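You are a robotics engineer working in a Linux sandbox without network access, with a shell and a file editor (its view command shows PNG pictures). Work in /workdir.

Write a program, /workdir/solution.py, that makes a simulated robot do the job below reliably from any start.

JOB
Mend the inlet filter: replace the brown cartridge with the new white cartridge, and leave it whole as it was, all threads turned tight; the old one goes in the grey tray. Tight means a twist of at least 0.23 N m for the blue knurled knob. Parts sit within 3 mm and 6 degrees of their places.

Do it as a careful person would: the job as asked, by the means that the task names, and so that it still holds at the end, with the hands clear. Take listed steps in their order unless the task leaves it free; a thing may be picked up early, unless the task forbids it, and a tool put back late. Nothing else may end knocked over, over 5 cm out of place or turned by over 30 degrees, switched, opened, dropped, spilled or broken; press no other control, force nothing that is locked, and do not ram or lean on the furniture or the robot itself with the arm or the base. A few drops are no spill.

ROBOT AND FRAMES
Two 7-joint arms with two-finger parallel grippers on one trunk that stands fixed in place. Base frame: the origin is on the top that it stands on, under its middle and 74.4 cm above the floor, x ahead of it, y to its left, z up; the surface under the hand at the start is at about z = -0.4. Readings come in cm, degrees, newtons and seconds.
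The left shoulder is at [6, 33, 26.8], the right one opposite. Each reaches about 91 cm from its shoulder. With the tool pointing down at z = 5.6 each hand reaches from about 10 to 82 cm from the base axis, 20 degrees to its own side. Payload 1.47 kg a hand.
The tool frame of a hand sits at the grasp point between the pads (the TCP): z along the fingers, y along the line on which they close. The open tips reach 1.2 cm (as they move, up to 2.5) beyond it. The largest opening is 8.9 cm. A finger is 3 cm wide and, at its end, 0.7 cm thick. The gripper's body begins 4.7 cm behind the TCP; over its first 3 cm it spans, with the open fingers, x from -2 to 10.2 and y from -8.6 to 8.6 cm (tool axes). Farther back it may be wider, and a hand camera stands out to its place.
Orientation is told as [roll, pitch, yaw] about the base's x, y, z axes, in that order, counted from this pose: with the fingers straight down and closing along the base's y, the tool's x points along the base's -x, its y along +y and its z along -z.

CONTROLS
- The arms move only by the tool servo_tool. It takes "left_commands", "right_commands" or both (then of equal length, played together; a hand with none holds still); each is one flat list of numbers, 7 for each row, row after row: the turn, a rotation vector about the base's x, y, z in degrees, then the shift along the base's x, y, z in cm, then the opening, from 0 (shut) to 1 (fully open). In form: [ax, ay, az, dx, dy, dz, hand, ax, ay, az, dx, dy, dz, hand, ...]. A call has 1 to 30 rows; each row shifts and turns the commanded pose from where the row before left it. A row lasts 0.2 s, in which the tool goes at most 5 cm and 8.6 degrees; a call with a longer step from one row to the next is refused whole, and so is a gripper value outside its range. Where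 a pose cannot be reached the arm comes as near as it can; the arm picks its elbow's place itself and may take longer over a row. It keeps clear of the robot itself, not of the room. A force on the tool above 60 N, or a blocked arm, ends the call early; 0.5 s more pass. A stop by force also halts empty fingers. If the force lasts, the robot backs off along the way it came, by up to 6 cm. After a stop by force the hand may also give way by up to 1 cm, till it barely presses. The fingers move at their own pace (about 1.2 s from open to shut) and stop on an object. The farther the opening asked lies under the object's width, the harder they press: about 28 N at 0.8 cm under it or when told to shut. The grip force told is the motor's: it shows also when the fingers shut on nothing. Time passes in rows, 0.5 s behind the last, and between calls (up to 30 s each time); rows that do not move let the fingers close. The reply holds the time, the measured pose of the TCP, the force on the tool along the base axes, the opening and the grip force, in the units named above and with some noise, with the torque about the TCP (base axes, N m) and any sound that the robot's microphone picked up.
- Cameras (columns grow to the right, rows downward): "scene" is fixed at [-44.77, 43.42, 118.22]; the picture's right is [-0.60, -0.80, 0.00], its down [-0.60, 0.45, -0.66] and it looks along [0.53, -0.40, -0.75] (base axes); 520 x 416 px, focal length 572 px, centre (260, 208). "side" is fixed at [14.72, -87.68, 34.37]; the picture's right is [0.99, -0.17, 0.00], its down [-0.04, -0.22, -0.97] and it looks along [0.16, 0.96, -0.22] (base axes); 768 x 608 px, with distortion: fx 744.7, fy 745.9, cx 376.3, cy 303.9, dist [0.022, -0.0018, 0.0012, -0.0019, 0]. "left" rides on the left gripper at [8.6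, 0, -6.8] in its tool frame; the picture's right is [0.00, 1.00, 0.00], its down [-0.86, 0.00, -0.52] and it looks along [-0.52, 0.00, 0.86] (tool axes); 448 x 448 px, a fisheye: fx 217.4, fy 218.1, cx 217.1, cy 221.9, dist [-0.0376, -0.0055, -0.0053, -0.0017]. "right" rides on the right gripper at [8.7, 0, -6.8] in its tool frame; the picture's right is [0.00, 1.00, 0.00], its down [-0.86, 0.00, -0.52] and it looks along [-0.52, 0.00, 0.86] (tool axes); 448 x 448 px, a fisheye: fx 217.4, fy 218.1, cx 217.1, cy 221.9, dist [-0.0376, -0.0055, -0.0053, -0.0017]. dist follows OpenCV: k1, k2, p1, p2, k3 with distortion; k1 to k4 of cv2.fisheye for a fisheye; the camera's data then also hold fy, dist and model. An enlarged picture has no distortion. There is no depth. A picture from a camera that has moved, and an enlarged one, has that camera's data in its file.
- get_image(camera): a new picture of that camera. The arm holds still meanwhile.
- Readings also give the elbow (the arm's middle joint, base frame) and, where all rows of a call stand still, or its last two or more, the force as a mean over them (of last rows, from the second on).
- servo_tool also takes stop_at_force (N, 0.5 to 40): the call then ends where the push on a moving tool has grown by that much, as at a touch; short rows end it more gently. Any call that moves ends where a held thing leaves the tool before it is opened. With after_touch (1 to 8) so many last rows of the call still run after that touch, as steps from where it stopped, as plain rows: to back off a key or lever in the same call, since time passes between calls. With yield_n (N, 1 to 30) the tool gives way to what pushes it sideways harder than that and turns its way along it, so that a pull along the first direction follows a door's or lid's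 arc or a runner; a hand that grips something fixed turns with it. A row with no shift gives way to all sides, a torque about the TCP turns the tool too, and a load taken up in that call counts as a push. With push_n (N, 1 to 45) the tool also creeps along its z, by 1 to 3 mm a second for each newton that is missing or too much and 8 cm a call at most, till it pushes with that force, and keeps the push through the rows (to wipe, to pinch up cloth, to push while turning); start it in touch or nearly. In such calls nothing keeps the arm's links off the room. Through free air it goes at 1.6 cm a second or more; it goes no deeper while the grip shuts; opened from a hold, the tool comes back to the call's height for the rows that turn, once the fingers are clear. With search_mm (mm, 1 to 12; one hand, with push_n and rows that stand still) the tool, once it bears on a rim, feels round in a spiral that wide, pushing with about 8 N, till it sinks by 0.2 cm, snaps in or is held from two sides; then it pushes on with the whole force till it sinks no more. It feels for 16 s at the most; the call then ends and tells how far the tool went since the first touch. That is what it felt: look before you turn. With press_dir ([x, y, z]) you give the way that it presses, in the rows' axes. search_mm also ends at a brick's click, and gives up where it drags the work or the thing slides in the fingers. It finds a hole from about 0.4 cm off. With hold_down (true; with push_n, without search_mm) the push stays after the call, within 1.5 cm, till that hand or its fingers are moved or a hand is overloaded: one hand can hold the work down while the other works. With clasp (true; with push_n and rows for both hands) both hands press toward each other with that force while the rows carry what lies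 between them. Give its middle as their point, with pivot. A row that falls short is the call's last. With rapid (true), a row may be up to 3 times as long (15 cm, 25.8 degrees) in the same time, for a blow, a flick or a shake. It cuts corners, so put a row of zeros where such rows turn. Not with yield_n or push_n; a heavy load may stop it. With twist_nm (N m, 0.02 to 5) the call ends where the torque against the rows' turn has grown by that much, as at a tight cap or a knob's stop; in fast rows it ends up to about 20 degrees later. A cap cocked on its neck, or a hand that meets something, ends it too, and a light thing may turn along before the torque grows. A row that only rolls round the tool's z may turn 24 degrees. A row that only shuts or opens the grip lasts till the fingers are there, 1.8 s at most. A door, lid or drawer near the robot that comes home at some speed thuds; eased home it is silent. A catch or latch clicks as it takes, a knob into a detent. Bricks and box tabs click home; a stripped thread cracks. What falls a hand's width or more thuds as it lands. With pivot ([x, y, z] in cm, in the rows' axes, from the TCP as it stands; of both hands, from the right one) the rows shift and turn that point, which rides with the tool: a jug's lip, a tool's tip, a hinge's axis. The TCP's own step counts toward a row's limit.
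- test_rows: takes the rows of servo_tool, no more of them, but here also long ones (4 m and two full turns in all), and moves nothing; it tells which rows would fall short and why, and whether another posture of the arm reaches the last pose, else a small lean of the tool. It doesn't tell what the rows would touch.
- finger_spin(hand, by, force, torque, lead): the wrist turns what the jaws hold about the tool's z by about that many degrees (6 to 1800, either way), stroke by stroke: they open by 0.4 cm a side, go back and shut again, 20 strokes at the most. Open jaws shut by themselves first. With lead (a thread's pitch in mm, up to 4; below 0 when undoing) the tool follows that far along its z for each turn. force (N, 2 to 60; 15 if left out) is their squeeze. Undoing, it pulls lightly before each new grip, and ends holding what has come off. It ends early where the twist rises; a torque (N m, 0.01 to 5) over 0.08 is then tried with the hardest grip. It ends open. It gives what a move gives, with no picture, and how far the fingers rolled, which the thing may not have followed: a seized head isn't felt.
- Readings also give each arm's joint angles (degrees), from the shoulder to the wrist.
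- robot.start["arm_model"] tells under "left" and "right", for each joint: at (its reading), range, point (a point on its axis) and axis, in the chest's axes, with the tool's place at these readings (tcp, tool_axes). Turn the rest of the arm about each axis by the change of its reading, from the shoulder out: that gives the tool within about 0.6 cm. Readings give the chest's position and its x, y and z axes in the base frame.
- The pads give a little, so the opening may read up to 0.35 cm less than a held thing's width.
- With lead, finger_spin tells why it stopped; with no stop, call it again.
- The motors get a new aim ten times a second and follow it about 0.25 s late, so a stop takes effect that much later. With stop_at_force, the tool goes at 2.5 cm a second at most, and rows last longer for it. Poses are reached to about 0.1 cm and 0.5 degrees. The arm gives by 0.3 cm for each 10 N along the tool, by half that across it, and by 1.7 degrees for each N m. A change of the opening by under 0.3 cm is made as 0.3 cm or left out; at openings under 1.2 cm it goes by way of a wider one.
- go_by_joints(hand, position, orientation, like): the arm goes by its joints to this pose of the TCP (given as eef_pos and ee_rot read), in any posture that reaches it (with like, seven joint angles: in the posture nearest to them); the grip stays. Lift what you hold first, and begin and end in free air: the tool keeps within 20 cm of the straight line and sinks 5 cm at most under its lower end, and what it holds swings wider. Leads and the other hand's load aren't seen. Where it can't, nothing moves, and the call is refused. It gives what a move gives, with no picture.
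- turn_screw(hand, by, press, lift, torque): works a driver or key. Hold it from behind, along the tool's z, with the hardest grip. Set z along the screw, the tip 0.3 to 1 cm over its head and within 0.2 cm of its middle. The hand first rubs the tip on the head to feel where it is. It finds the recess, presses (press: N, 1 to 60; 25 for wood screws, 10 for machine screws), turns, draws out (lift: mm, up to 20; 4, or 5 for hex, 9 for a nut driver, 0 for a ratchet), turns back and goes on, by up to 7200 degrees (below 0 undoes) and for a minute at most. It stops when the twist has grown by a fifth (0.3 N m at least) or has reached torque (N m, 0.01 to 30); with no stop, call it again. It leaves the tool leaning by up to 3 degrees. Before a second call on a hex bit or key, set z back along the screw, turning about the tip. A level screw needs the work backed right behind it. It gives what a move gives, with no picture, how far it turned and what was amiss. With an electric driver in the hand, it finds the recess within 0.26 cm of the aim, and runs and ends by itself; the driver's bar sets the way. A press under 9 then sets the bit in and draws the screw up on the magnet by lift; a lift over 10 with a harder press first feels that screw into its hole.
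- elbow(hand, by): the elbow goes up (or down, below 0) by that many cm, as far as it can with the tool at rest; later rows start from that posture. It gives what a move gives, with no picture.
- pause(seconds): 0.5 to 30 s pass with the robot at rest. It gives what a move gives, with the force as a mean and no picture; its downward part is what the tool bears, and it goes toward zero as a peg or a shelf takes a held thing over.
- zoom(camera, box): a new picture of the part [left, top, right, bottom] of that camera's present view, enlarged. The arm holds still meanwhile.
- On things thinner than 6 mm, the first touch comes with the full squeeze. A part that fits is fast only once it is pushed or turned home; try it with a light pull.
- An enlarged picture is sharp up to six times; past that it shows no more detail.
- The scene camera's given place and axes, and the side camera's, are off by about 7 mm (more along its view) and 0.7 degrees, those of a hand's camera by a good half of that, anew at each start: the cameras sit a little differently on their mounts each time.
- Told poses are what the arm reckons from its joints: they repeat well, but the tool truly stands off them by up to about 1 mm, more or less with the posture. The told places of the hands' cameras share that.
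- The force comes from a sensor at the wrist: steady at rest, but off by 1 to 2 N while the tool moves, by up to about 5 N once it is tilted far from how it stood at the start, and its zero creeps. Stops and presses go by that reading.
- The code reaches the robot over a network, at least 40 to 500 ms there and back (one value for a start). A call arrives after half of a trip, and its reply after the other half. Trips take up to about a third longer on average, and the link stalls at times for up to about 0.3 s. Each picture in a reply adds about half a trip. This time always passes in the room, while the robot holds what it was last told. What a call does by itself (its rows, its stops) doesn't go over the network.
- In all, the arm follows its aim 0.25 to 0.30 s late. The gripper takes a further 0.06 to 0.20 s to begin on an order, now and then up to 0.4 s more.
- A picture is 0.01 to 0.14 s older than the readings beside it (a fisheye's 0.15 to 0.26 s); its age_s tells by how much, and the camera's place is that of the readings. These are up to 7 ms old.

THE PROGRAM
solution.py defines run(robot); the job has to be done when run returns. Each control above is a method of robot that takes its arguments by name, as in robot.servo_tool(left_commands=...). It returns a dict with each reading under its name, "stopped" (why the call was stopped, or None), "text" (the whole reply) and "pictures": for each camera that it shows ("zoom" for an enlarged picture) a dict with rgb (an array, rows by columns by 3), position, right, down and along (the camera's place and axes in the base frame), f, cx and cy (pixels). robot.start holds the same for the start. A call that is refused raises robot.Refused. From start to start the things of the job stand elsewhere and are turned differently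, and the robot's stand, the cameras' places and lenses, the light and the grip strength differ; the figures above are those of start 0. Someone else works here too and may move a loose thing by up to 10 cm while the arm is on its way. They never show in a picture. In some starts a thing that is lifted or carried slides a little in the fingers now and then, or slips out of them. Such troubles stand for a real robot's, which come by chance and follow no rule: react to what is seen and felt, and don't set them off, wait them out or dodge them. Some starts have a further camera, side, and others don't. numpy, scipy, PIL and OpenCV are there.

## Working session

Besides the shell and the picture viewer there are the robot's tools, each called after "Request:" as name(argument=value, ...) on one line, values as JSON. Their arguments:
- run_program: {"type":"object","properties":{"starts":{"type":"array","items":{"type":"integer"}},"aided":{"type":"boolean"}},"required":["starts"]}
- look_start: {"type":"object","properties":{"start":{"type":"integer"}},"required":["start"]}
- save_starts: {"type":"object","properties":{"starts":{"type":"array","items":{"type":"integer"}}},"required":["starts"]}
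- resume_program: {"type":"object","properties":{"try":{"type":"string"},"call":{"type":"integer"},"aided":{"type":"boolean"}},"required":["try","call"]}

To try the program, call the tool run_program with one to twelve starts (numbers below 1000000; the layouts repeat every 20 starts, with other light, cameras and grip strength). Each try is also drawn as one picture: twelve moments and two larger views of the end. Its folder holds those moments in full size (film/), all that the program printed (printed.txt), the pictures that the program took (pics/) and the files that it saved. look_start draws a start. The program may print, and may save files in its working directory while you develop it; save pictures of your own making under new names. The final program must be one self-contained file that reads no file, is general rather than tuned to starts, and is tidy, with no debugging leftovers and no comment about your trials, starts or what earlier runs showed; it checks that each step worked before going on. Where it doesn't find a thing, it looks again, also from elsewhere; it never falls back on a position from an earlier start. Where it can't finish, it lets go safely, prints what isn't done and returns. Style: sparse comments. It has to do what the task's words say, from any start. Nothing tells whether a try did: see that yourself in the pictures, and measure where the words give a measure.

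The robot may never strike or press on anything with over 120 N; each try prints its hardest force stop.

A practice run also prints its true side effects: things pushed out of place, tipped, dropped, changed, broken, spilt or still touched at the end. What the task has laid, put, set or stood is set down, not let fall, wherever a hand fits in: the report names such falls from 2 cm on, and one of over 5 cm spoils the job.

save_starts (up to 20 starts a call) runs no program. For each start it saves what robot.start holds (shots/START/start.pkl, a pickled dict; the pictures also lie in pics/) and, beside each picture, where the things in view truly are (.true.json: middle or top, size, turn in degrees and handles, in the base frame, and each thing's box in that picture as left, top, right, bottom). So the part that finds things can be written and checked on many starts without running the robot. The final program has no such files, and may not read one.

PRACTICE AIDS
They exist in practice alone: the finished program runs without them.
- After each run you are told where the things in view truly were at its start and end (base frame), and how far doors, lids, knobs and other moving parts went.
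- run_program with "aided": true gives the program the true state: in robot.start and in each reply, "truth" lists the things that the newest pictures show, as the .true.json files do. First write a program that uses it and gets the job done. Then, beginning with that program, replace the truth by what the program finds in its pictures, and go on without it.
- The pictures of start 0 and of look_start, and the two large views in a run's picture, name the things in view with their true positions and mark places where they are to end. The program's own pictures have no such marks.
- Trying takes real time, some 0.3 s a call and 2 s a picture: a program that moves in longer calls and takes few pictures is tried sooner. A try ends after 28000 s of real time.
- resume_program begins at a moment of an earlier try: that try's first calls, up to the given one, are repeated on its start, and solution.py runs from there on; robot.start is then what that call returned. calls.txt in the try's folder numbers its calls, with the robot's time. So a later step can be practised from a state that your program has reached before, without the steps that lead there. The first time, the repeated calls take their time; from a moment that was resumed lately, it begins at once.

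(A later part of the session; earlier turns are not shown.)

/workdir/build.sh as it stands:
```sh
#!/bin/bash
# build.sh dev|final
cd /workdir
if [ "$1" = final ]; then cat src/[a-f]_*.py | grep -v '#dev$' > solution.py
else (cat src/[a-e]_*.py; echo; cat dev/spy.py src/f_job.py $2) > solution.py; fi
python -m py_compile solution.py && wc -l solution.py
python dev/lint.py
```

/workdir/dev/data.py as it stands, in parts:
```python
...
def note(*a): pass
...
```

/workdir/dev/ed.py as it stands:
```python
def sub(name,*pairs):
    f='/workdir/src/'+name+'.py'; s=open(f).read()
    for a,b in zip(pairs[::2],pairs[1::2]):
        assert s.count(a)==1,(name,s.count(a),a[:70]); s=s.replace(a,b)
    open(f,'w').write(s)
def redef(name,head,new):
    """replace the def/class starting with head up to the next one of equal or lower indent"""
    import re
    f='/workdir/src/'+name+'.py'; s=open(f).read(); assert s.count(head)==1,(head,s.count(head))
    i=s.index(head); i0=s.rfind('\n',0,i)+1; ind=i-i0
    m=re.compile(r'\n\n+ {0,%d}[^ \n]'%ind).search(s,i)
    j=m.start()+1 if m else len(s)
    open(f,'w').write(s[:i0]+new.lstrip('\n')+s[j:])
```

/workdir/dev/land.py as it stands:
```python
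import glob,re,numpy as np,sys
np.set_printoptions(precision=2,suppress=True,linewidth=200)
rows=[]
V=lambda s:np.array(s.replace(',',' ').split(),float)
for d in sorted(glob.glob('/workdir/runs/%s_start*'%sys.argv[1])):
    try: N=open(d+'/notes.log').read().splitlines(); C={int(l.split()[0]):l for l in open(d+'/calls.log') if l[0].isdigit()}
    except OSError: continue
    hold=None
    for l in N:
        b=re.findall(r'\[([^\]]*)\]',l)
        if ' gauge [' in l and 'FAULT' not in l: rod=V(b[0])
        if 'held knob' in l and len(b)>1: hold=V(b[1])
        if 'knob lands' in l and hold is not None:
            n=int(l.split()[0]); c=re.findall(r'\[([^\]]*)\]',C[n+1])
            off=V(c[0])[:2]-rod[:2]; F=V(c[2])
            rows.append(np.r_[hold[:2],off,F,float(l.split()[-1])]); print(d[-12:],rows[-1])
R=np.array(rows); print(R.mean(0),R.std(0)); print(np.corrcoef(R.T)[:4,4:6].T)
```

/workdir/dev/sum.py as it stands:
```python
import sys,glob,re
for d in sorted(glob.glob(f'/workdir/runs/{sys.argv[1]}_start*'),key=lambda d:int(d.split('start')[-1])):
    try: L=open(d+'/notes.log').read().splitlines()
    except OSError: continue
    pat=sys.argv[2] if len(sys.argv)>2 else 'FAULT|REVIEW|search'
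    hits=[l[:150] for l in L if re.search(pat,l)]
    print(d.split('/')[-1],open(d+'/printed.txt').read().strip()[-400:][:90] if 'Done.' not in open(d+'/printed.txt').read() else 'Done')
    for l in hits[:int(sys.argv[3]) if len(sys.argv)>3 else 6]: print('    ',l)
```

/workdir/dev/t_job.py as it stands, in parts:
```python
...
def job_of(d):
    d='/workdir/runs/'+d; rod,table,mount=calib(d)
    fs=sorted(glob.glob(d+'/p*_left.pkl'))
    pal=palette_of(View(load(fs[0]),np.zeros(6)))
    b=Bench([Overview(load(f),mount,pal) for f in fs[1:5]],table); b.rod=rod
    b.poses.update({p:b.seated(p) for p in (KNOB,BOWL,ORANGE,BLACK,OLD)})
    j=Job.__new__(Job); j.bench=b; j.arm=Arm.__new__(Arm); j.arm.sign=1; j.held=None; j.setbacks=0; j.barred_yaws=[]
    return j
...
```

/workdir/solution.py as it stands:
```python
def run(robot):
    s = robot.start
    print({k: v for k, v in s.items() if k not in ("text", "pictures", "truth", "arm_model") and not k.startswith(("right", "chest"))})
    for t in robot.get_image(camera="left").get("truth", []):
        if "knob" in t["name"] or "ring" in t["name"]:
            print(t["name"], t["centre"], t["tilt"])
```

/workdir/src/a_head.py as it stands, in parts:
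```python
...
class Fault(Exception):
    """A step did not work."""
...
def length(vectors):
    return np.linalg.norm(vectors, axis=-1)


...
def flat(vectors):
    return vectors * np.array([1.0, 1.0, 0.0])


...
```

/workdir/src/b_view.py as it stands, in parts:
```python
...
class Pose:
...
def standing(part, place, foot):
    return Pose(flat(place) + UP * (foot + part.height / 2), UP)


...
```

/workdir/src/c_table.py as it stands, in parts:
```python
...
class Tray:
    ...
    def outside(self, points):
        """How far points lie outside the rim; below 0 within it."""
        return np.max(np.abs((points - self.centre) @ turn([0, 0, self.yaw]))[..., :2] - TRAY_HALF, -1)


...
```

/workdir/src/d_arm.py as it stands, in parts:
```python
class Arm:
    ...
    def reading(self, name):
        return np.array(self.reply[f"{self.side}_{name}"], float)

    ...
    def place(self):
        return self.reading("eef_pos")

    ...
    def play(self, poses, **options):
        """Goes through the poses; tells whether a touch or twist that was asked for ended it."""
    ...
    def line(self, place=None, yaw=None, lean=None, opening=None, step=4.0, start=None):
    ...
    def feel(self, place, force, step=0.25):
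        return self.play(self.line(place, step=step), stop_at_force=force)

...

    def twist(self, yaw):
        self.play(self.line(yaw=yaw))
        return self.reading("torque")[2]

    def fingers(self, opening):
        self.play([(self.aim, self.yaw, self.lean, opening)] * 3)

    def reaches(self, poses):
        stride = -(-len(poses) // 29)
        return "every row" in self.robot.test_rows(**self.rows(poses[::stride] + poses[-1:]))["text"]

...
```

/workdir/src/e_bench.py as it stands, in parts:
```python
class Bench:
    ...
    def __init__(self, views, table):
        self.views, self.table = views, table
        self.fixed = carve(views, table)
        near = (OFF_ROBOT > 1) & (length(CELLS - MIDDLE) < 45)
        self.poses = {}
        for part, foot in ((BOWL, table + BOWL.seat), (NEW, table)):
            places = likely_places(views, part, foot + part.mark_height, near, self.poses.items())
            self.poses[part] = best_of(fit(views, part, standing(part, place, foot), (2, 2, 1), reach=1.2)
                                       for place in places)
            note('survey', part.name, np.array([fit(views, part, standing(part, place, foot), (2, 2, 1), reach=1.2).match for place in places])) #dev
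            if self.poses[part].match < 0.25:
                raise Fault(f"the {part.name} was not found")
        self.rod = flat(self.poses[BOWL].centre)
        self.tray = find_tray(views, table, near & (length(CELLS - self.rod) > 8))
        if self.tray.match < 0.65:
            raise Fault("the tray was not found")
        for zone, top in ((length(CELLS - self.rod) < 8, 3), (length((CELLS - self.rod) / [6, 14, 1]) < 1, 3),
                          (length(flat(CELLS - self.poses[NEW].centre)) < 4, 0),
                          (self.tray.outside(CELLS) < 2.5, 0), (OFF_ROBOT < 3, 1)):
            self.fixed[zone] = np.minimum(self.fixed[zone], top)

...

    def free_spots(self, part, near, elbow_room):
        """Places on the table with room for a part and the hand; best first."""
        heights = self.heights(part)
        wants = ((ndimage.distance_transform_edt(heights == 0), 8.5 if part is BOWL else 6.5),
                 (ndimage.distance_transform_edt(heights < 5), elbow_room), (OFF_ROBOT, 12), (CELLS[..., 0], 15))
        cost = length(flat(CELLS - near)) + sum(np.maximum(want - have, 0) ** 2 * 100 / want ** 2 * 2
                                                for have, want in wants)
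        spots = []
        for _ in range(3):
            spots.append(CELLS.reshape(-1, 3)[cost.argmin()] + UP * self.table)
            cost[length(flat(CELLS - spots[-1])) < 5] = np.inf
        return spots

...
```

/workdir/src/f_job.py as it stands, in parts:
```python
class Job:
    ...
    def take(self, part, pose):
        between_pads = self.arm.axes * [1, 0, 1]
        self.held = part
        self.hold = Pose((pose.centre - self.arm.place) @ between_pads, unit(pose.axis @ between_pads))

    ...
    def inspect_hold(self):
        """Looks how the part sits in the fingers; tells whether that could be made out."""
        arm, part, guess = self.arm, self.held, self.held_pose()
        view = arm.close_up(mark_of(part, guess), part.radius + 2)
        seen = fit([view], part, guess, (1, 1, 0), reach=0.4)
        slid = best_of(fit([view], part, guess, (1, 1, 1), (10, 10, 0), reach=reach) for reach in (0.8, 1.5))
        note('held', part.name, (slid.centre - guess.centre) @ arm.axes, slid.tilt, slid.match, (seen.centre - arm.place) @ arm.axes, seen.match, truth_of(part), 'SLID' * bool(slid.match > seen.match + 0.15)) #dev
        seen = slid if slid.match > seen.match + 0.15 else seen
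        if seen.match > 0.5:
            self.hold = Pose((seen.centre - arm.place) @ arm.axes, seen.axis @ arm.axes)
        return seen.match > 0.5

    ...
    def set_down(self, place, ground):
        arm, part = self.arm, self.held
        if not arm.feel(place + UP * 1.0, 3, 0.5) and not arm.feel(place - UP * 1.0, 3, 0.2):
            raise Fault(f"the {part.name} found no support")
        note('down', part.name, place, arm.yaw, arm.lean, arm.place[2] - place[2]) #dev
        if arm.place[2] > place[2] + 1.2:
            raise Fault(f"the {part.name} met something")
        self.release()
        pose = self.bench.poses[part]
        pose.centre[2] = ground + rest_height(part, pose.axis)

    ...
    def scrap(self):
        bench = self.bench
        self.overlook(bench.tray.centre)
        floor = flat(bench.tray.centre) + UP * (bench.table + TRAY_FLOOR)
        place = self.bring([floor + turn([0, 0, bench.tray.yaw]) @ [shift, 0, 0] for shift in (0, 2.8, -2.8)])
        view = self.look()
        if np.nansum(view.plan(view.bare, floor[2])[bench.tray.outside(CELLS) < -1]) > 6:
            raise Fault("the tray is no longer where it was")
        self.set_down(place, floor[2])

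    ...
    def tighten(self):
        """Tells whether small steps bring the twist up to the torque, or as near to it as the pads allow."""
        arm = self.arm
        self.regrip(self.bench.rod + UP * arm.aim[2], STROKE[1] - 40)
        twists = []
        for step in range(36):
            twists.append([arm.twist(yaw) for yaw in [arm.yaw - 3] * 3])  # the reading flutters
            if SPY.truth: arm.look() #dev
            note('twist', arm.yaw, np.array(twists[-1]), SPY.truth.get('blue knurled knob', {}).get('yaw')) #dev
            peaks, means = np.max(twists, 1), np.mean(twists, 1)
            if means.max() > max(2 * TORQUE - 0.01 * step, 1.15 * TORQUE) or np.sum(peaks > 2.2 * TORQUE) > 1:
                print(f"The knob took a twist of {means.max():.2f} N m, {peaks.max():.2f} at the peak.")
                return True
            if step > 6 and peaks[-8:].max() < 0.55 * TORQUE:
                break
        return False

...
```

```bash
cd /workdir/dev && python - <<'E'
from ed import *
sub('f_job','''        seen = slid if slid.match > seen.match + 0.15 else seen
        if seen.match > 0.5:
            self.hold = Pose((seen.centre - arm.place) @ arm.axes, seen.axis @ arm.axes)
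''','''        if slid.match > seen.match + 0.15:
            seen = slid
        elif length(seen.centre - guess.centre) < 0.22:
            seen.centre = (seen.centre + guess.centre) / 2
        if seen.match > 0.5:
            self.take(part, seen)
''',
'''        if not arm.feel(place + UP * 1.0, 3, 0.5) and not arm.feel(place - UP * 1.0, 3, 0.2):
            raise Fault(f"the {part.name} found no support")
''','''        touched = arm.feel(place + UP * 1.0, 3, 0.5) or arm.feel(place - UP * 1.0, 3, 0.2)
''',
'''        if arm.place[2] > place[2] + 1.2:
            raise Fault(f"the {part.name} met something")
''','''        if not touched or arm.place[2] > place[2] + 1.2:
            self.bench.shunned |= length(flat(CELLS - place)) < 4
            raise Fault(f"the {part.name} did not come down where it should")
''',
'''            twists.append([arm.twist(yaw) for yaw in [arm.yaw - 3] * 3])  # the reading flutters
''','''            twists.append(arm.twists(arm.yaw - 3))
''',
'''            peaks, means = np.max(twists, 1), np.mean(twists, 1)
            if means.max() > max(2 * TORQUE - 0.01 * step, 1.15 * TORQUE) or np.sum(peaks > 2.2 * TORQUE) > 1:
                print(f"The knob took a twist of {means.max():.2f} N m, {peaks.max():.2f} at the peak.")
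                return True
            if step > 6 and peaks[-8:].max() < 0.55 * TORQUE:
''','''            if max(twists) > max(2 * TORQUE - 0.01 * step, 1.15 * TORQUE):
                print(f"The knob took a twist of {max(twists):.2f} N m.")
                return True
            if step > 6 and max(twists[-8:]) < 0.5 * TORQUE:
''','arm.twists(','arm.twist(')
redef('d_arm','def twist(self','''
    def twist(self, yaw):
        """Turns to a yaw and gives the mean torque there, from more readings if they flutter."""
        torques = []
        while len(torques) < 3 or len(torques) < 14 and np.ptp(torques) > 0.12:
            self.play(self.line(yaw=yaw))
            torques.append(self.reading("torque")[2])
        note('torques', np.array(torques)) #dev
        return np.mean(torques)
''')
sub('e_bench','''        near = (OFF_ROBOT''','''        self.shunned = length(CELLS - SHOULDER) < 24  # no place to park; here the elbow is at its end
        near = (OFF_ROBOT''',
'''        cost = length(flat(CELLS - near)) + sum(np.maximum(want - have, 0) ** 2 * 100 / want ** 2 * 2
                                                for have, want in wants)
''','''        lack = sum(np.maximum(1 - have / want, 0) ** 2 for have, want in wants)
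        cost = length(flat(CELLS - near)) + 200 * lack + 25 * self.shunned
''')
E
cd ..; ./build.sh dev
```

```text
1310 solution.py
```

Request:
run_program(starts=[304,310,311,312,313,322])

```text
start 304: the program ran to its end; ended at 878 s after 625 calls; force stops 0; side effects: none; picture: runs/036_start304/film.png
truly, at the start (base frame, cm): white cartridge middle [33.9, 11.6, 0.9], turned 82.0 degrees; black carbon ring middle [19.8, 10.2, 7.4], turned -95.0 degrees; orange softener ring middle [19.8, 10.2, 9.4], turned -95.0 degrees; clear filter bowl middle [19.8, 10.2, 6.5], turned -95.0 degrees; blue knurled knob middle [19.8, 10.2, 12.1], turned -95.0 degrees; brown cartridge middle [19.8, 10.2, 4.4], turned -95.0 degrees; scrap top [19.0, -21.8, -0.5], turned -95.0 degrees; leaflet middle [53.1, -0.6, 12.3], turned -91.0 degrees; grey tray middle [19.0, -21.8, 0.6], turned -95.0 degrees
truly, at the end (base frame, cm): white cartridge middle [19.8, 10.2, 4.4], turned 81.0 degrees; black carbon ring middle [19.8, 10.2, 7.4], turned -124.0 degrees; orange softener ring middle [19.9, 10.2, 9.4], turned -90.0 degrees; clear filter bowl middle [19.8, 10.2, 6.5], turned -95.0 degrees; blue knurled knob middle [19.8, 10.2, 12.1], turned -107.0 degrees; brown cartridge middle [18.9, -22.1, 1.3], turned -100.0 degrees; scrap top [19.0, -21.8, -0.5], turned -95.0 degrees; leaflet middle [53.1, -0.6, 12.3], turned -91.0 degrees; grey tray middle [19.0, -21.8, 0.6], turned -95.0 degrees
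The knob took a twist of 0.29 N m.
Done.

start 310: the program ran to its end; ended at 876 s after 533 calls; force stops 0; side effects: none; picture: runs/036_start310/film.png
truly, at the start (base frame, cm): white cartridge middle [12.4, 4.2, 1.7], turned 33.0 degrees; black carbon ring middle [25.3, 9.0, 8.2], turned -93.0 degrees; orange softener ring middle [25.3, 9.0, 10.3], turned -93.0 degrees; clear filter bowl middle [25.3, 9.0, 7.4], turned -93.0 degrees; blue knurled knob middle [25.3, 9.0, 13.0], turned 154.0 degrees; brown cartridge middle [25.3, 9.0, 5.2], turned -93.0 degrees; scrap top [25.9, -23.0, 0.3], turned -93.0 degrees; grey tray middle [25.9, -23.0, 1.4], turned -93.0 degrees; leaflet middle [60.7, 18.3, 13.2], turned -112.0 degrees
truly, at the end (base frame, cm): white cartridge middle [25.3, 9.0, 5.2], turned 37.0 degrees; black carbon ring middle [25.4, 9.0, 8.2], turned -92.0 degrees; orange softener ring middle [25.3, 9.0, 10.3], turned 74.0 degrees; clear filter bowl middle [25.3, 9.0, 7.4], turned -92.0 degrees; blue knurled knob middle [25.3, 9.0, 12.9], turned -36.0 degrees; brown cartridge middle [26.0, -23.0, 2.1], turned -96.0 degrees; scrap top [25.9, -23.0, 0.3], turned -93.0 degrees; grey tray middle [25.9, -23.0, 1.4], turned -93.0 degrees
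The knob took a twist of 0.57 N m.
Done.

start 311: the program ran to its end; ended at 1164 s after 713 calls; force stops 0; side effects: none; picture: runs/036_start311/film.png
truly, at the start (base frame, cm): white cartridge middle [15.5, 7.8, 1.0], turned 54.0 degrees; black carbon ring middle [23.2, 12.9, 7.5], turned -86.0 degrees; orange softener ring middle [23.2, 12.9, 9.6], turned -86.0 degrees; clear filter bowl middle [23.2, 12.9, 6.7], turned -86.0 degrees; blue knurled knob middle [23.2, 12.9, 12.2], turned -86.0 degrees; brown cartridge middle [23.2, 12.9, 4.5], turned -86.0 degrees; scrap top [27.5, -18.9, -0.4], turned -86.0 degrees; leaflet middle [56.9, 18.6, 12.5], turned -77.0 degrees; grey tray middle [27.5, -18.9, 0.7], turned -86.0 degrees
truly, at the end (base frame, cm): white cartridge middle [23.1, 12.9, 4.5], turned 100.0 degrees; black carbon ring middle [23.2, 12.8, 7.5], turned -86.0 degrees; orange softener ring middle [23.1, 12.9, 9.6], turned -86.0 degrees; clear filter bowl middle [23.1, 12.9, 6.7], turned -86.0 degrees; blue knurled knob middle [23.2, 12.9, 12.2], turned -71.0 degrees; brown cartridge middle [28.0, -18.9, 1.4], turned -86.0 degrees; scrap top [27.5, -18.9, -0.4], turned -86.0 degrees; grey tray middle [27.5, -18.9, 0.7], turned -86.0 degrees; leaflet middle [56.9, 18.6, 12.5], turned -77.0 degrees
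The knob took a twist of 0.31 N m.
Done.

start 312: the program ran to its end; ended at 814 s after 572 calls; force stops 0; side effects: none; picture: runs/036_start312/film.png
truly, at the start (base frame, cm): white cartridge middle [14.9, 12.5, 0.9], turned 42.0 degrees; black carbon ring middle [21.9, 4.7, 7.4], turned -95.0 degrees; orange softener ring middle [21.9, 4.7, 9.4], turned -95.0 degrees; clear filter bowl middle [21.9, 4.7, 6.5], turned -95.0 degrees; blue knurled knob middle [21.9, 4.7, 12.2], turned -139.0 degrees; brown cartridge middle [21.9, 4.7, 4.4], turned -95.0 degrees; scrap top [21.7, -16.9, -0.5], turned 155.0 degrees; grey tray middle [21.7, -16.9, 0.6], turned 155.0 degrees; leaflet middle [62.1, -0.9, 12.3], turned -94.0 degrees
truly, at the end (base frame, cm): white cartridge middle [22.0, 4.8, 4.4], turned -33.0 degrees; black carbon ring middle [22.0, 4.7, 7.4], turned -94.0 degrees; orange softener ring middle [22.0, 4.8, 9.4], turned -104.0 degrees; clear filter bowl middle [22.0, 4.7, 6.5], turned -97.0 degrees; blue knurled knob middle [21.9, 4.7, 12.1], turned 35.0 degrees; brown cartridge middle [22.0, -17.0, 1.3], turned -95.0 degrees; scrap top [21.7, -16.9, -0.5], turned 155.0 degrees; grey tray middle [21.7, -16.9, 0.6], turned 155.0 degrees; leaflet middle [62.1, -0.9, 12.3], turned -94.0 degrees
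The knob took a twist of 0.33 N m.
Done.

start 313: the program ran to its end; ended at 873 s after 591 calls; force stops 0; side effects: none; picture: runs/036_start313/film.png
truly, at the start (base frame, cm): white cartridge middle [25.3, 25.9, 1.6], turned -79.0 degrees; black carbon ring middle [19.6, 16.1, 8.1], turned -84.0 degrees; orange softener ring middle [19.6, 16.1, 10.1], turned -84.0 degrees; clear filter bowl middle [19.6, 16.1, 7.2], turned -84.0 degrees; blue knurled knob middle [19.6, 16.1, 12.8], turned 96.0 degrees; brown cartridge middle [19.6, 16.1, 5.1], turned -84.0 degrees; scrap top [34.8, 2.0, 0.2], turned -49.0 degrees; leaflet middle [55.7, 24.0, 13.0], turned -88.0 degrees; grey tray middle [34.8, 2.0, 1.3], turned -49.0 degrees
truly, at the end (base frame, cm): white cartridge middle [19.7, 16.1, 5.1], turned -18.0 degrees; black carbon ring middle [19.7, 16.1, 8.1], turned -84.0 degrees; orange softener ring middle [19.7, 16.1, 10.1], turned -83.0 degrees; clear filter bowl middle [19.7, 16.2, 7.2], turned -84.0 degrees; blue knurled knob middle [19.6, 16.1, 12.8], turned 14.0 degrees; brown cartridge middle [35.0, 1.9, 2.0], turned -98.0 degrees; scrap top [34.8, 2.0, 0.2], turned -49.0 degrees; grey tray middle [34.8, 2.0, 1.3], turned -49.0 degrees; leaflet middle [55.7, 24.0, 13.0], turned -88.0 degrees
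The knob took a twist of 0.31 N m.
Done.

start 322: the program ran to its end; ended at 454 s after 250 calls; force stops 0; side effects: none; picture: runs/036_start322/film.png
truly, at the start (base frame, cm): white cartridge middle [13.5, -2.9, 1.3], turned 114.0 degrees; black carbon ring middle [15.5, 14.6, 7.8], turned -87.0 degrees; orange softener ring middle [15.5, 14.6, 9.9], turned -87.0 degrees; clear filter bowl middle [15.5, 14.6, 7.0], turned -87.0 degrees; blue knurled knob middle [15.5, 14.6, 12.8], turned -149.0 degrees; brown cartridge middle [15.5, 14.6, 4.8], turned -87.0 degrees; scrap top [19.4, -17.3, -0.1], turned -87.0 degrees; leaflet middle [41.0, 24.6, 12.8], turned -106.0 degrees; grey tray middle [19.4, -17.3, 1.0], turned -87.0 degrees
truly, at the end (base frame, cm): white cartridge middle [13.5, -2.9, 1.3], turned 114.0 degrees; black carbon ring middle [20.3, -16.4, 1.1], turned -94.0 degrees; orange softener ring middle [27.9, 43.0, 0.4], turned -102.0 degrees; clear filter bowl middle [31.9, -3.0, 4.2], turned -117.0 degrees; blue knurled knob middle [22.0, 1.0, 0.4], turned -69.0 degrees; brown cartridge middle [33.1, -17.1, 1.3], turned -85.0 degrees; scrap top [19.5, -17.5, -0.1], turned -87.0 degrees; leaflet middle [41.0, 24.6, 12.8], turned -106.0 degrees; grey tray middle [19.5, -17.5, 1.0], turned -87.0 degrees
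Stopped, as the brown cartridge did not come down where it should. Not done: take out the brown cartridge; put on the white cartridge; put on the black ring; put on the orange ring; put on the bowl; screw the knob tight; have the brown cartridge in the tray.
```

```bash
cd /workdir; sed -n '/take off the bowl/,$p' runs/036_start322/notes.log | grep -v -E 'hint|held| 0\.[0-3][0-9]? *$' | cut -c1-120 | head -32; python dev/sum.py 036 'FAULT|REVIEW' 5 | head -24 | cut -c1-120
```

```text
81 STEP take off the bowl
85 sighting bowl [15.56 14.54  6.93] 0.0 0.99 
88 hover bowl 120.0 0.0 [0. 0. 0.] 1.0
103 sighting bowl [31.98 -3.03  4.13] 0.0 1.0 
103 STEP take off the orange ring
107 sighting orange ring [15.56 14.54  9.83] 0.0 1.0 
110 hover orange ring 45.0 0.0 [0. 0. 0.] 0.97
120 down orange ring [27.95 42.97  2.11] 30.0 0.0 -0.06
127 sighting orange ring [27.97 42.97  0.33] 0.0 1.0 
127 STEP take off the black ring
131 sighting black ring [15.56 14.54  7.78] 0.0 0.93 
134 hover black ring 45.0 0.0 [0. 0. 0.] 0.89
149 sighting black ring [ 19.9  -15.89   0.68] 0.0 0.88 
149 STEP take out the brown cartridge
153 sighting brown cartridge [15.56 14.54  4.78] 0.0 0.89 
156 hover brown cartridge 90.0 0.0 [0. 0. 0.] 0.86
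167 down brown cartridge [ 20.   -17.09   4.96] 90.0 0.0 2.37
167 FAULT clear_rod [] the brown cartridge did not come down where it should 
176 down brown cartridge [ 20.   -17.09   4.96] 90.0 0.0 2.38
176 FAULT clear_rod [] the brown cartridge did not come down where it should 
185 down brown cartridge [ 20.   -17.09   4.96] 90.0 0.0 2.38
185 FAULT clear_rod [] the brown cartridge did not come down where it should 
194 down brown cartridge [ 20.   -17.09   4.96] 90.0 0.0 2.37
194 FAULT clear_rod [] the brown cartridge did not come down where it should 
203 down brown cartridge [ 20.   -17.09   4.96] 90.0 0.0 2.36
203 FAULT clear_rod [] the brown cartridge did not come down where it should 
212 down brown cartridge [ 20.   -17.09   4.96] 90.0 0.0 2.35
212 FAULT clear_rod [] the brown cartridge did not come down where it should 
221 down brown cartridge [ 20.   -17.09   4.96] 90.0 0.0 2.31
221 FAULT clear_rod [] the brown cartridge did not come down where it should 
230 down brown cartridge [ 20.   -17.09   4.96] 90.0 0.0 2.29
230 FAULT clear_rod [] the brown cartridge did not come down where it should 
036_start304 Done
     221 FAULT put_on ['black ring'] the black ring is no longer where it was 
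     227 REVIEW black ring [15.07 -7.08  0.19] [  6.33 -10.1    0.19] 1.0 
036_start310 Done
     301 FAULT screw_on [] the part left the fingers 
     306 REVIEW knob [33.66  8.83 14.74] [43.73  6.48  0.82] 1.0 
     317 FAULT screw_on [] a pose was out of reach 
036_start311 Done
036_start312 Done
036_start313 Done
036_start322 Stopped, as the brown cartridge did not come down where it should. Not done: take out the 
     167 FAULT clear_rod [] the brown cartridge did not come down where it should 
     176 FAULT clear_rod [] the brown cartridge did not come down where it should 
     185 FAULT clear_rod [] the brown cartridge did not come down where it should 
     194 FAULT clear_rod [] the brown cartridge did not come down where it should 
     203 FAULT clear_rod [] the brown cartridge did not come down where it should 
```

```bash
cd /workdir; for s in 304 311 312 313; do grep ' twist ' runs/036_start$s/notes.log | awk '{printf "%.2f ",$4}'; echo; done; grep ' torques' runs/036_start311/notes.log | sed -n '8,10p' | cut -c1-130; grep -E '^31[3-7] ' runs/036_start310/calls.log | cut -c1-130; grep -E '^317 ' runs/036_start310/calls.log | cut -c130-330;  python dev/land.py 036 | head -5
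```

```text
-0.04 0.03 0.08 0.15 0.01 0.16 0.12 0.07 0.05 0.17 0.24 0.29 0.26 0.29 0.13 0.11 0.05 0.10 
0.00 -0.04 0.07 0.05 0.04 -0.06 -0.13 0.01 0.13 0.07 0.09 0.06 -0.04 -0.03 -0.04 -0.03 0.12 0.21 0.20 0.19 0.05 0.31 0.03 -0.06 -0.12 
0.07 0.10 0.22 0.32 0.33 0.14 0.11 0.11 0.01 -0.02 -0.06 0.00 0.27 0.31 0.26 
0.05 0.24 0.19 0.14 0.02 -0.02 0.31 -0.07 -0.10 0.18 0.21 0.25 0.23 0.18 0.18 -0.04 0.03 
470 torques [ 0.41  0.24 -0.02  0.22 -0.1  -0.06  0.24  0.21 -0.28 -0.09 -0.31 -0.28 -0.18  0.19]
489 torques [ 0.4   0.34  0.25  0.27  0.16  0.23 -0.19 -0.1  -0.16  0.03 -0.15  0.23  0.2   0.26]
503 torques [ 0.37  0.31 -0.11  0.33 -0.18 -0.08 -0.12  0.29 -0.18  0.3  -0.19  0.28 -0.21  0.23]
313 servo_tool 3 t 515.7 [42.53, 7.3, 3.02] [-0.3, -27.6, -30.1] F [0.6, 0.1, 0.3] T [0.01, 0.09, -0.04] w 3.6 23.9 E [19. 28. 53.
314 servo_tool 11 15 t 518.9 [42.68, 7.27, 8.28] [-0.3, -28.2, -30.0] F [0.9, -0.3, 2.3] T [0.1, 0.17, -0.02] w 3.6 23.4 E [13. 30
315 test_rows {'left_commands': 20} every row is in reach
316 servo_tool 30 t 527.2 [31.47, -3.73, 13.47] [-0.6, 51.1, 139.5] F [0.4, 0.6, -0.3] T [-0.02, 0.04, -0.08] w 3.6 23.5 E [17. 26
317 servo_tool 7 t 529.1 [29.83, -5.38, 8.44] [-0.6, 62.6, 164.5] F [0.6, -0.1, 0.1] T [0.05, 0.09, -0.01] w 3.6 23.6 E [18. 11. 4
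43.] J7 -14.6  {'left hand out of reach, approached as far as the arm can': "row 6 (row 6: the arm would meet the robot's body; short by 0.7 cm and 0.0 degrees)"}
036_start304 [-0.03  0.07 -0.05  0.03  0.4  -0.1   0.4  13.  ]
036_start310 [-0.07 -0.03 -0.07  0.02 -4.1   0.7   4.3  13.12]
036_start311 [ 0.07 -0.01 -0.01  0.01 -0.1  -0.5  -0.4  13.03]
036_start312 [-0.16 -0.01  0.08  0.01 -0.8   0.4   2.8  13.  ]
036_start313 [-0.08 -0.02  0.09  0.01 -0.6   1.2   2.8  13.04]
```

```bash
cd /workdir; python - <<'E'
import glob,re,numpy as np
for d in sorted(glob.glob('runs/02[6-9]_start*')):
    L=[l for l in open(d+'/notes.log') if ' twist ' in l and 'None' not in l]
    if not L: continue
    T=[(np.array(re.search(r'\[(.*)\]',l).group(1).split(),float),float(l.split()[-1])) for l in L]
    k=max(i for i,l in enumerate(L) if l.split()[2]=='147.0'); T=T[k:]
    if T[0][1]==T[-1][1]: continue
    print(d[5:],' '.join('%d:%d/%d'%((T[0][1]-y+180)%360-180,100*t.mean(),100*t.max()) for t,y in T[:16]))
E
```

```text
026_start11 0:9/28 2:27/39 4:26/49 6:39/60 8:55/62
026_start5 0:2/3 3:0/0 6:2/3 9:0/3 12:0/2 15:2/4 18:-4/5 21:10/27 24:24/43 26:50/56
026_start7 0:4/9 3:6/36 6:-3/16 8:43/64
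027_start201 0:-2/1 3:-6/0 6:-11/-3 8:0/18 10:16/38 10:56/65
027_start215 0:11/23 2:28/40 2:32/47 3:23/46 3:36/43 3:17/31 3:28/32 5:36/62 7:61/68
027_start219 0:13/28 3:17/42 5:7/36 7:46/67
028_start219 0:28/35 2:32/49 4:7/59 5:43/62
029_start201 0:12/28 3:42/47 6:28/66 8:22/72
```

```bash
cd /workdir/dev && python - <<'E'
from ed import *
sub('f_job','''            twists.append(arm.twist(arm.yaw - 3))
''','''            twists.append([arm.twist(yaw) for yaw in [arm.yaw - 3] * 3])  # the reading flutters
''','''            if max(twists) > max(2 * TORQUE - 0.01 * step, 1.15 * TORQUE):
                print(f"The knob took a twist of {max(twists):.2f} N m.")
                return True
            if step > 6 and max(twists[-8:]) < 0.5 * TORQUE:
''','''            peaks, means = np.max(twists, 1), np.mean(twists, 1)
            if means.max() > max(2 * TORQUE - 0.01 * step, 1.15 * TORQUE) or np.sum(peaks > 2.2 * TORQUE) > 1:
                print(f"The knob took a twist of {means.max():.2f} N m, {peaks.max():.2f} at the peak.")
                return True
            if step > 6 and peaks[-8:].max() < 0.55 * TORQUE:
''','self.bench.shunned |= length','self.bench.shunned += length',
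'''        floor = flat(bench.tray.centre) + UP * (bench.table + TRAY_FLOOR)
''','''        floor = bench.free_spots(OLD, bench.tray.centre, 5, in_tray=True)[0] + UP * TRAY_FLOOR
''')
redef('d_arm','def twist(self','''
    def twist(self, yaw):
        self.play(self.line(yaw=yaw))
        return self.reading("torque")[2]
''')
redef('e_bench','def free_spots','''
    def free_spots(self, part, near, elbow_room, in_tray=False):
        """Places with room for a part and the hand; best first."""
        heights = self.heights(part)
        wants = [(ndimage.distance_transform_edt(heights == 0), 8.5 if part is BOWL else 6.5),
                 (ndimage.distance_transform_edt(heights < 5), elbow_room)]
        if not in_tray:
            wants += [(OFF_ROBOT, 12), (CELLS[..., 0], 15)]
        lack = sum(np.maximum(1 - have / want, 0) ** 2 for have, want in wants)
        cost = length(flat(CELLS - near)) + 200 * lack + 25 * self.shunned
        cost[(self.tray.outside(CELLS) < 0) != in_tray] = np.inf
        spots = []
        for _ in range(3):
            spots.append(CELLS.reshape(-1, 3)[cost.argmin()] + UP * self.table)
            cost[length(flat(CELLS - spots[-1])) < 5] = np.inf
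        return spots
''')
sub('e_bench','self.shunned = length(CELLS - SHOULDER) < 24  # no place to park; here the elbow is at its end','self.shunned = 1.0 * (length(CELLS - SHOULDER) < 23)  # for parking: here the elbow is at its end')
E
cat > t_park.py <<'E'
from t_job import *
seen=set()
for d in sorted(glob.glob('/workdir/runs/0[23][0-9]_start*'),reverse=True):
    k=int(d.split('start')[-1])%20
    if k in seen or not os.path.exists(d+'/notes.log'): continue
    try: j=job_of(d.split('/')[-1])
    except Exception as e: continue
    seen.add(k); b=j.bench; out=[]
    for part in (KNOB,BOWL,ORANGE,BLACK):
        s=b.free_spots(part,b.rod,9); h=ndimage.distance_transform_edt(b.heights(part)==0)
        out.append('(%d,%d)%.0f'%(s[0][0],s[0][1],h[int(s[0][0])+10,int(s[0][1])+55])); b.poses[part]=standing(part,s[0],b.table)
    t=b.free_spots(OLD,b.tray.centre,5,True)[0]
    print(k,*out,'tray %.1f'%b.tray.outside(t))
E
python t_park.py | sort -n
```

```text
0 (31,3)7 (31,14)8 (26,-5)6 (18,-9)6 tray -6.0
1 (31,6)9 (28,16)8 (28,-2)6 (16,-9)6 tray -6.0
2 (22,1)6 (32,-3)8 (27,43)9 (24,18)5 tray -6.0
3 (28,7)7 (29,20)8 (17,0)7 (25,-1)6 tray -6.0
4 (29,3)8 (29,22)8 (23,-4)6 (15,-7)6 tray -6.0
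5 (16,10)7 (34,27)8 (32,10)6 (18,2)6 tray -6.0
6 (34,17)7 (35,6)8 (17,3)6 (29,25)6 tray -6.0
7 (29,11)8 (24,2)8 (28,24)6 (35,-1)8 tray -6.0
8 (37,12)8 (38,22)8 (18,11)6 (32,5)6 tray -6.0
9 (29,25)6 (15,2)7 (29,4)6 (36,30)6 tray -6.0
10 (37,9)9 (34,-1)8 (33,17)6 (18,-2)6 tray -6.0
11 (35,13)9 (32,23)8 (31,5)7 (19,-1)6 tray -6.0
12 (30,13)7 (33,1)8 (25,20)6 (39,11)7 tray -6.0
13 (31,17)7 (17,-1)9 (34,25)6 (30,33)6 tray -6.0
14 (15,8)8 (38,11)8 (18,-1)6 (31,-7)6 tray -6.0
15 (35,16)8 (35,6)8 (14,11)7 (31,24)7 tray -6.0
16 (31,33)7 (38,25)8 (16,12)6 (25,10)6 tray -6.0
17 (35,0)8 (14,11)8 (35,10)7 (16,-2)6 tray -6.0
18 (29,25)6 (14,4)7 (32,7)6 (29,34)7 tray -6.0
19 (31,-2)7 (34,8)8 (16,-5)6 (14,11)7 tray -6.0
```

```bash
cd /workdir; ./build.sh final
```

```text
1251 solution.py
unused ['run']
long []
```

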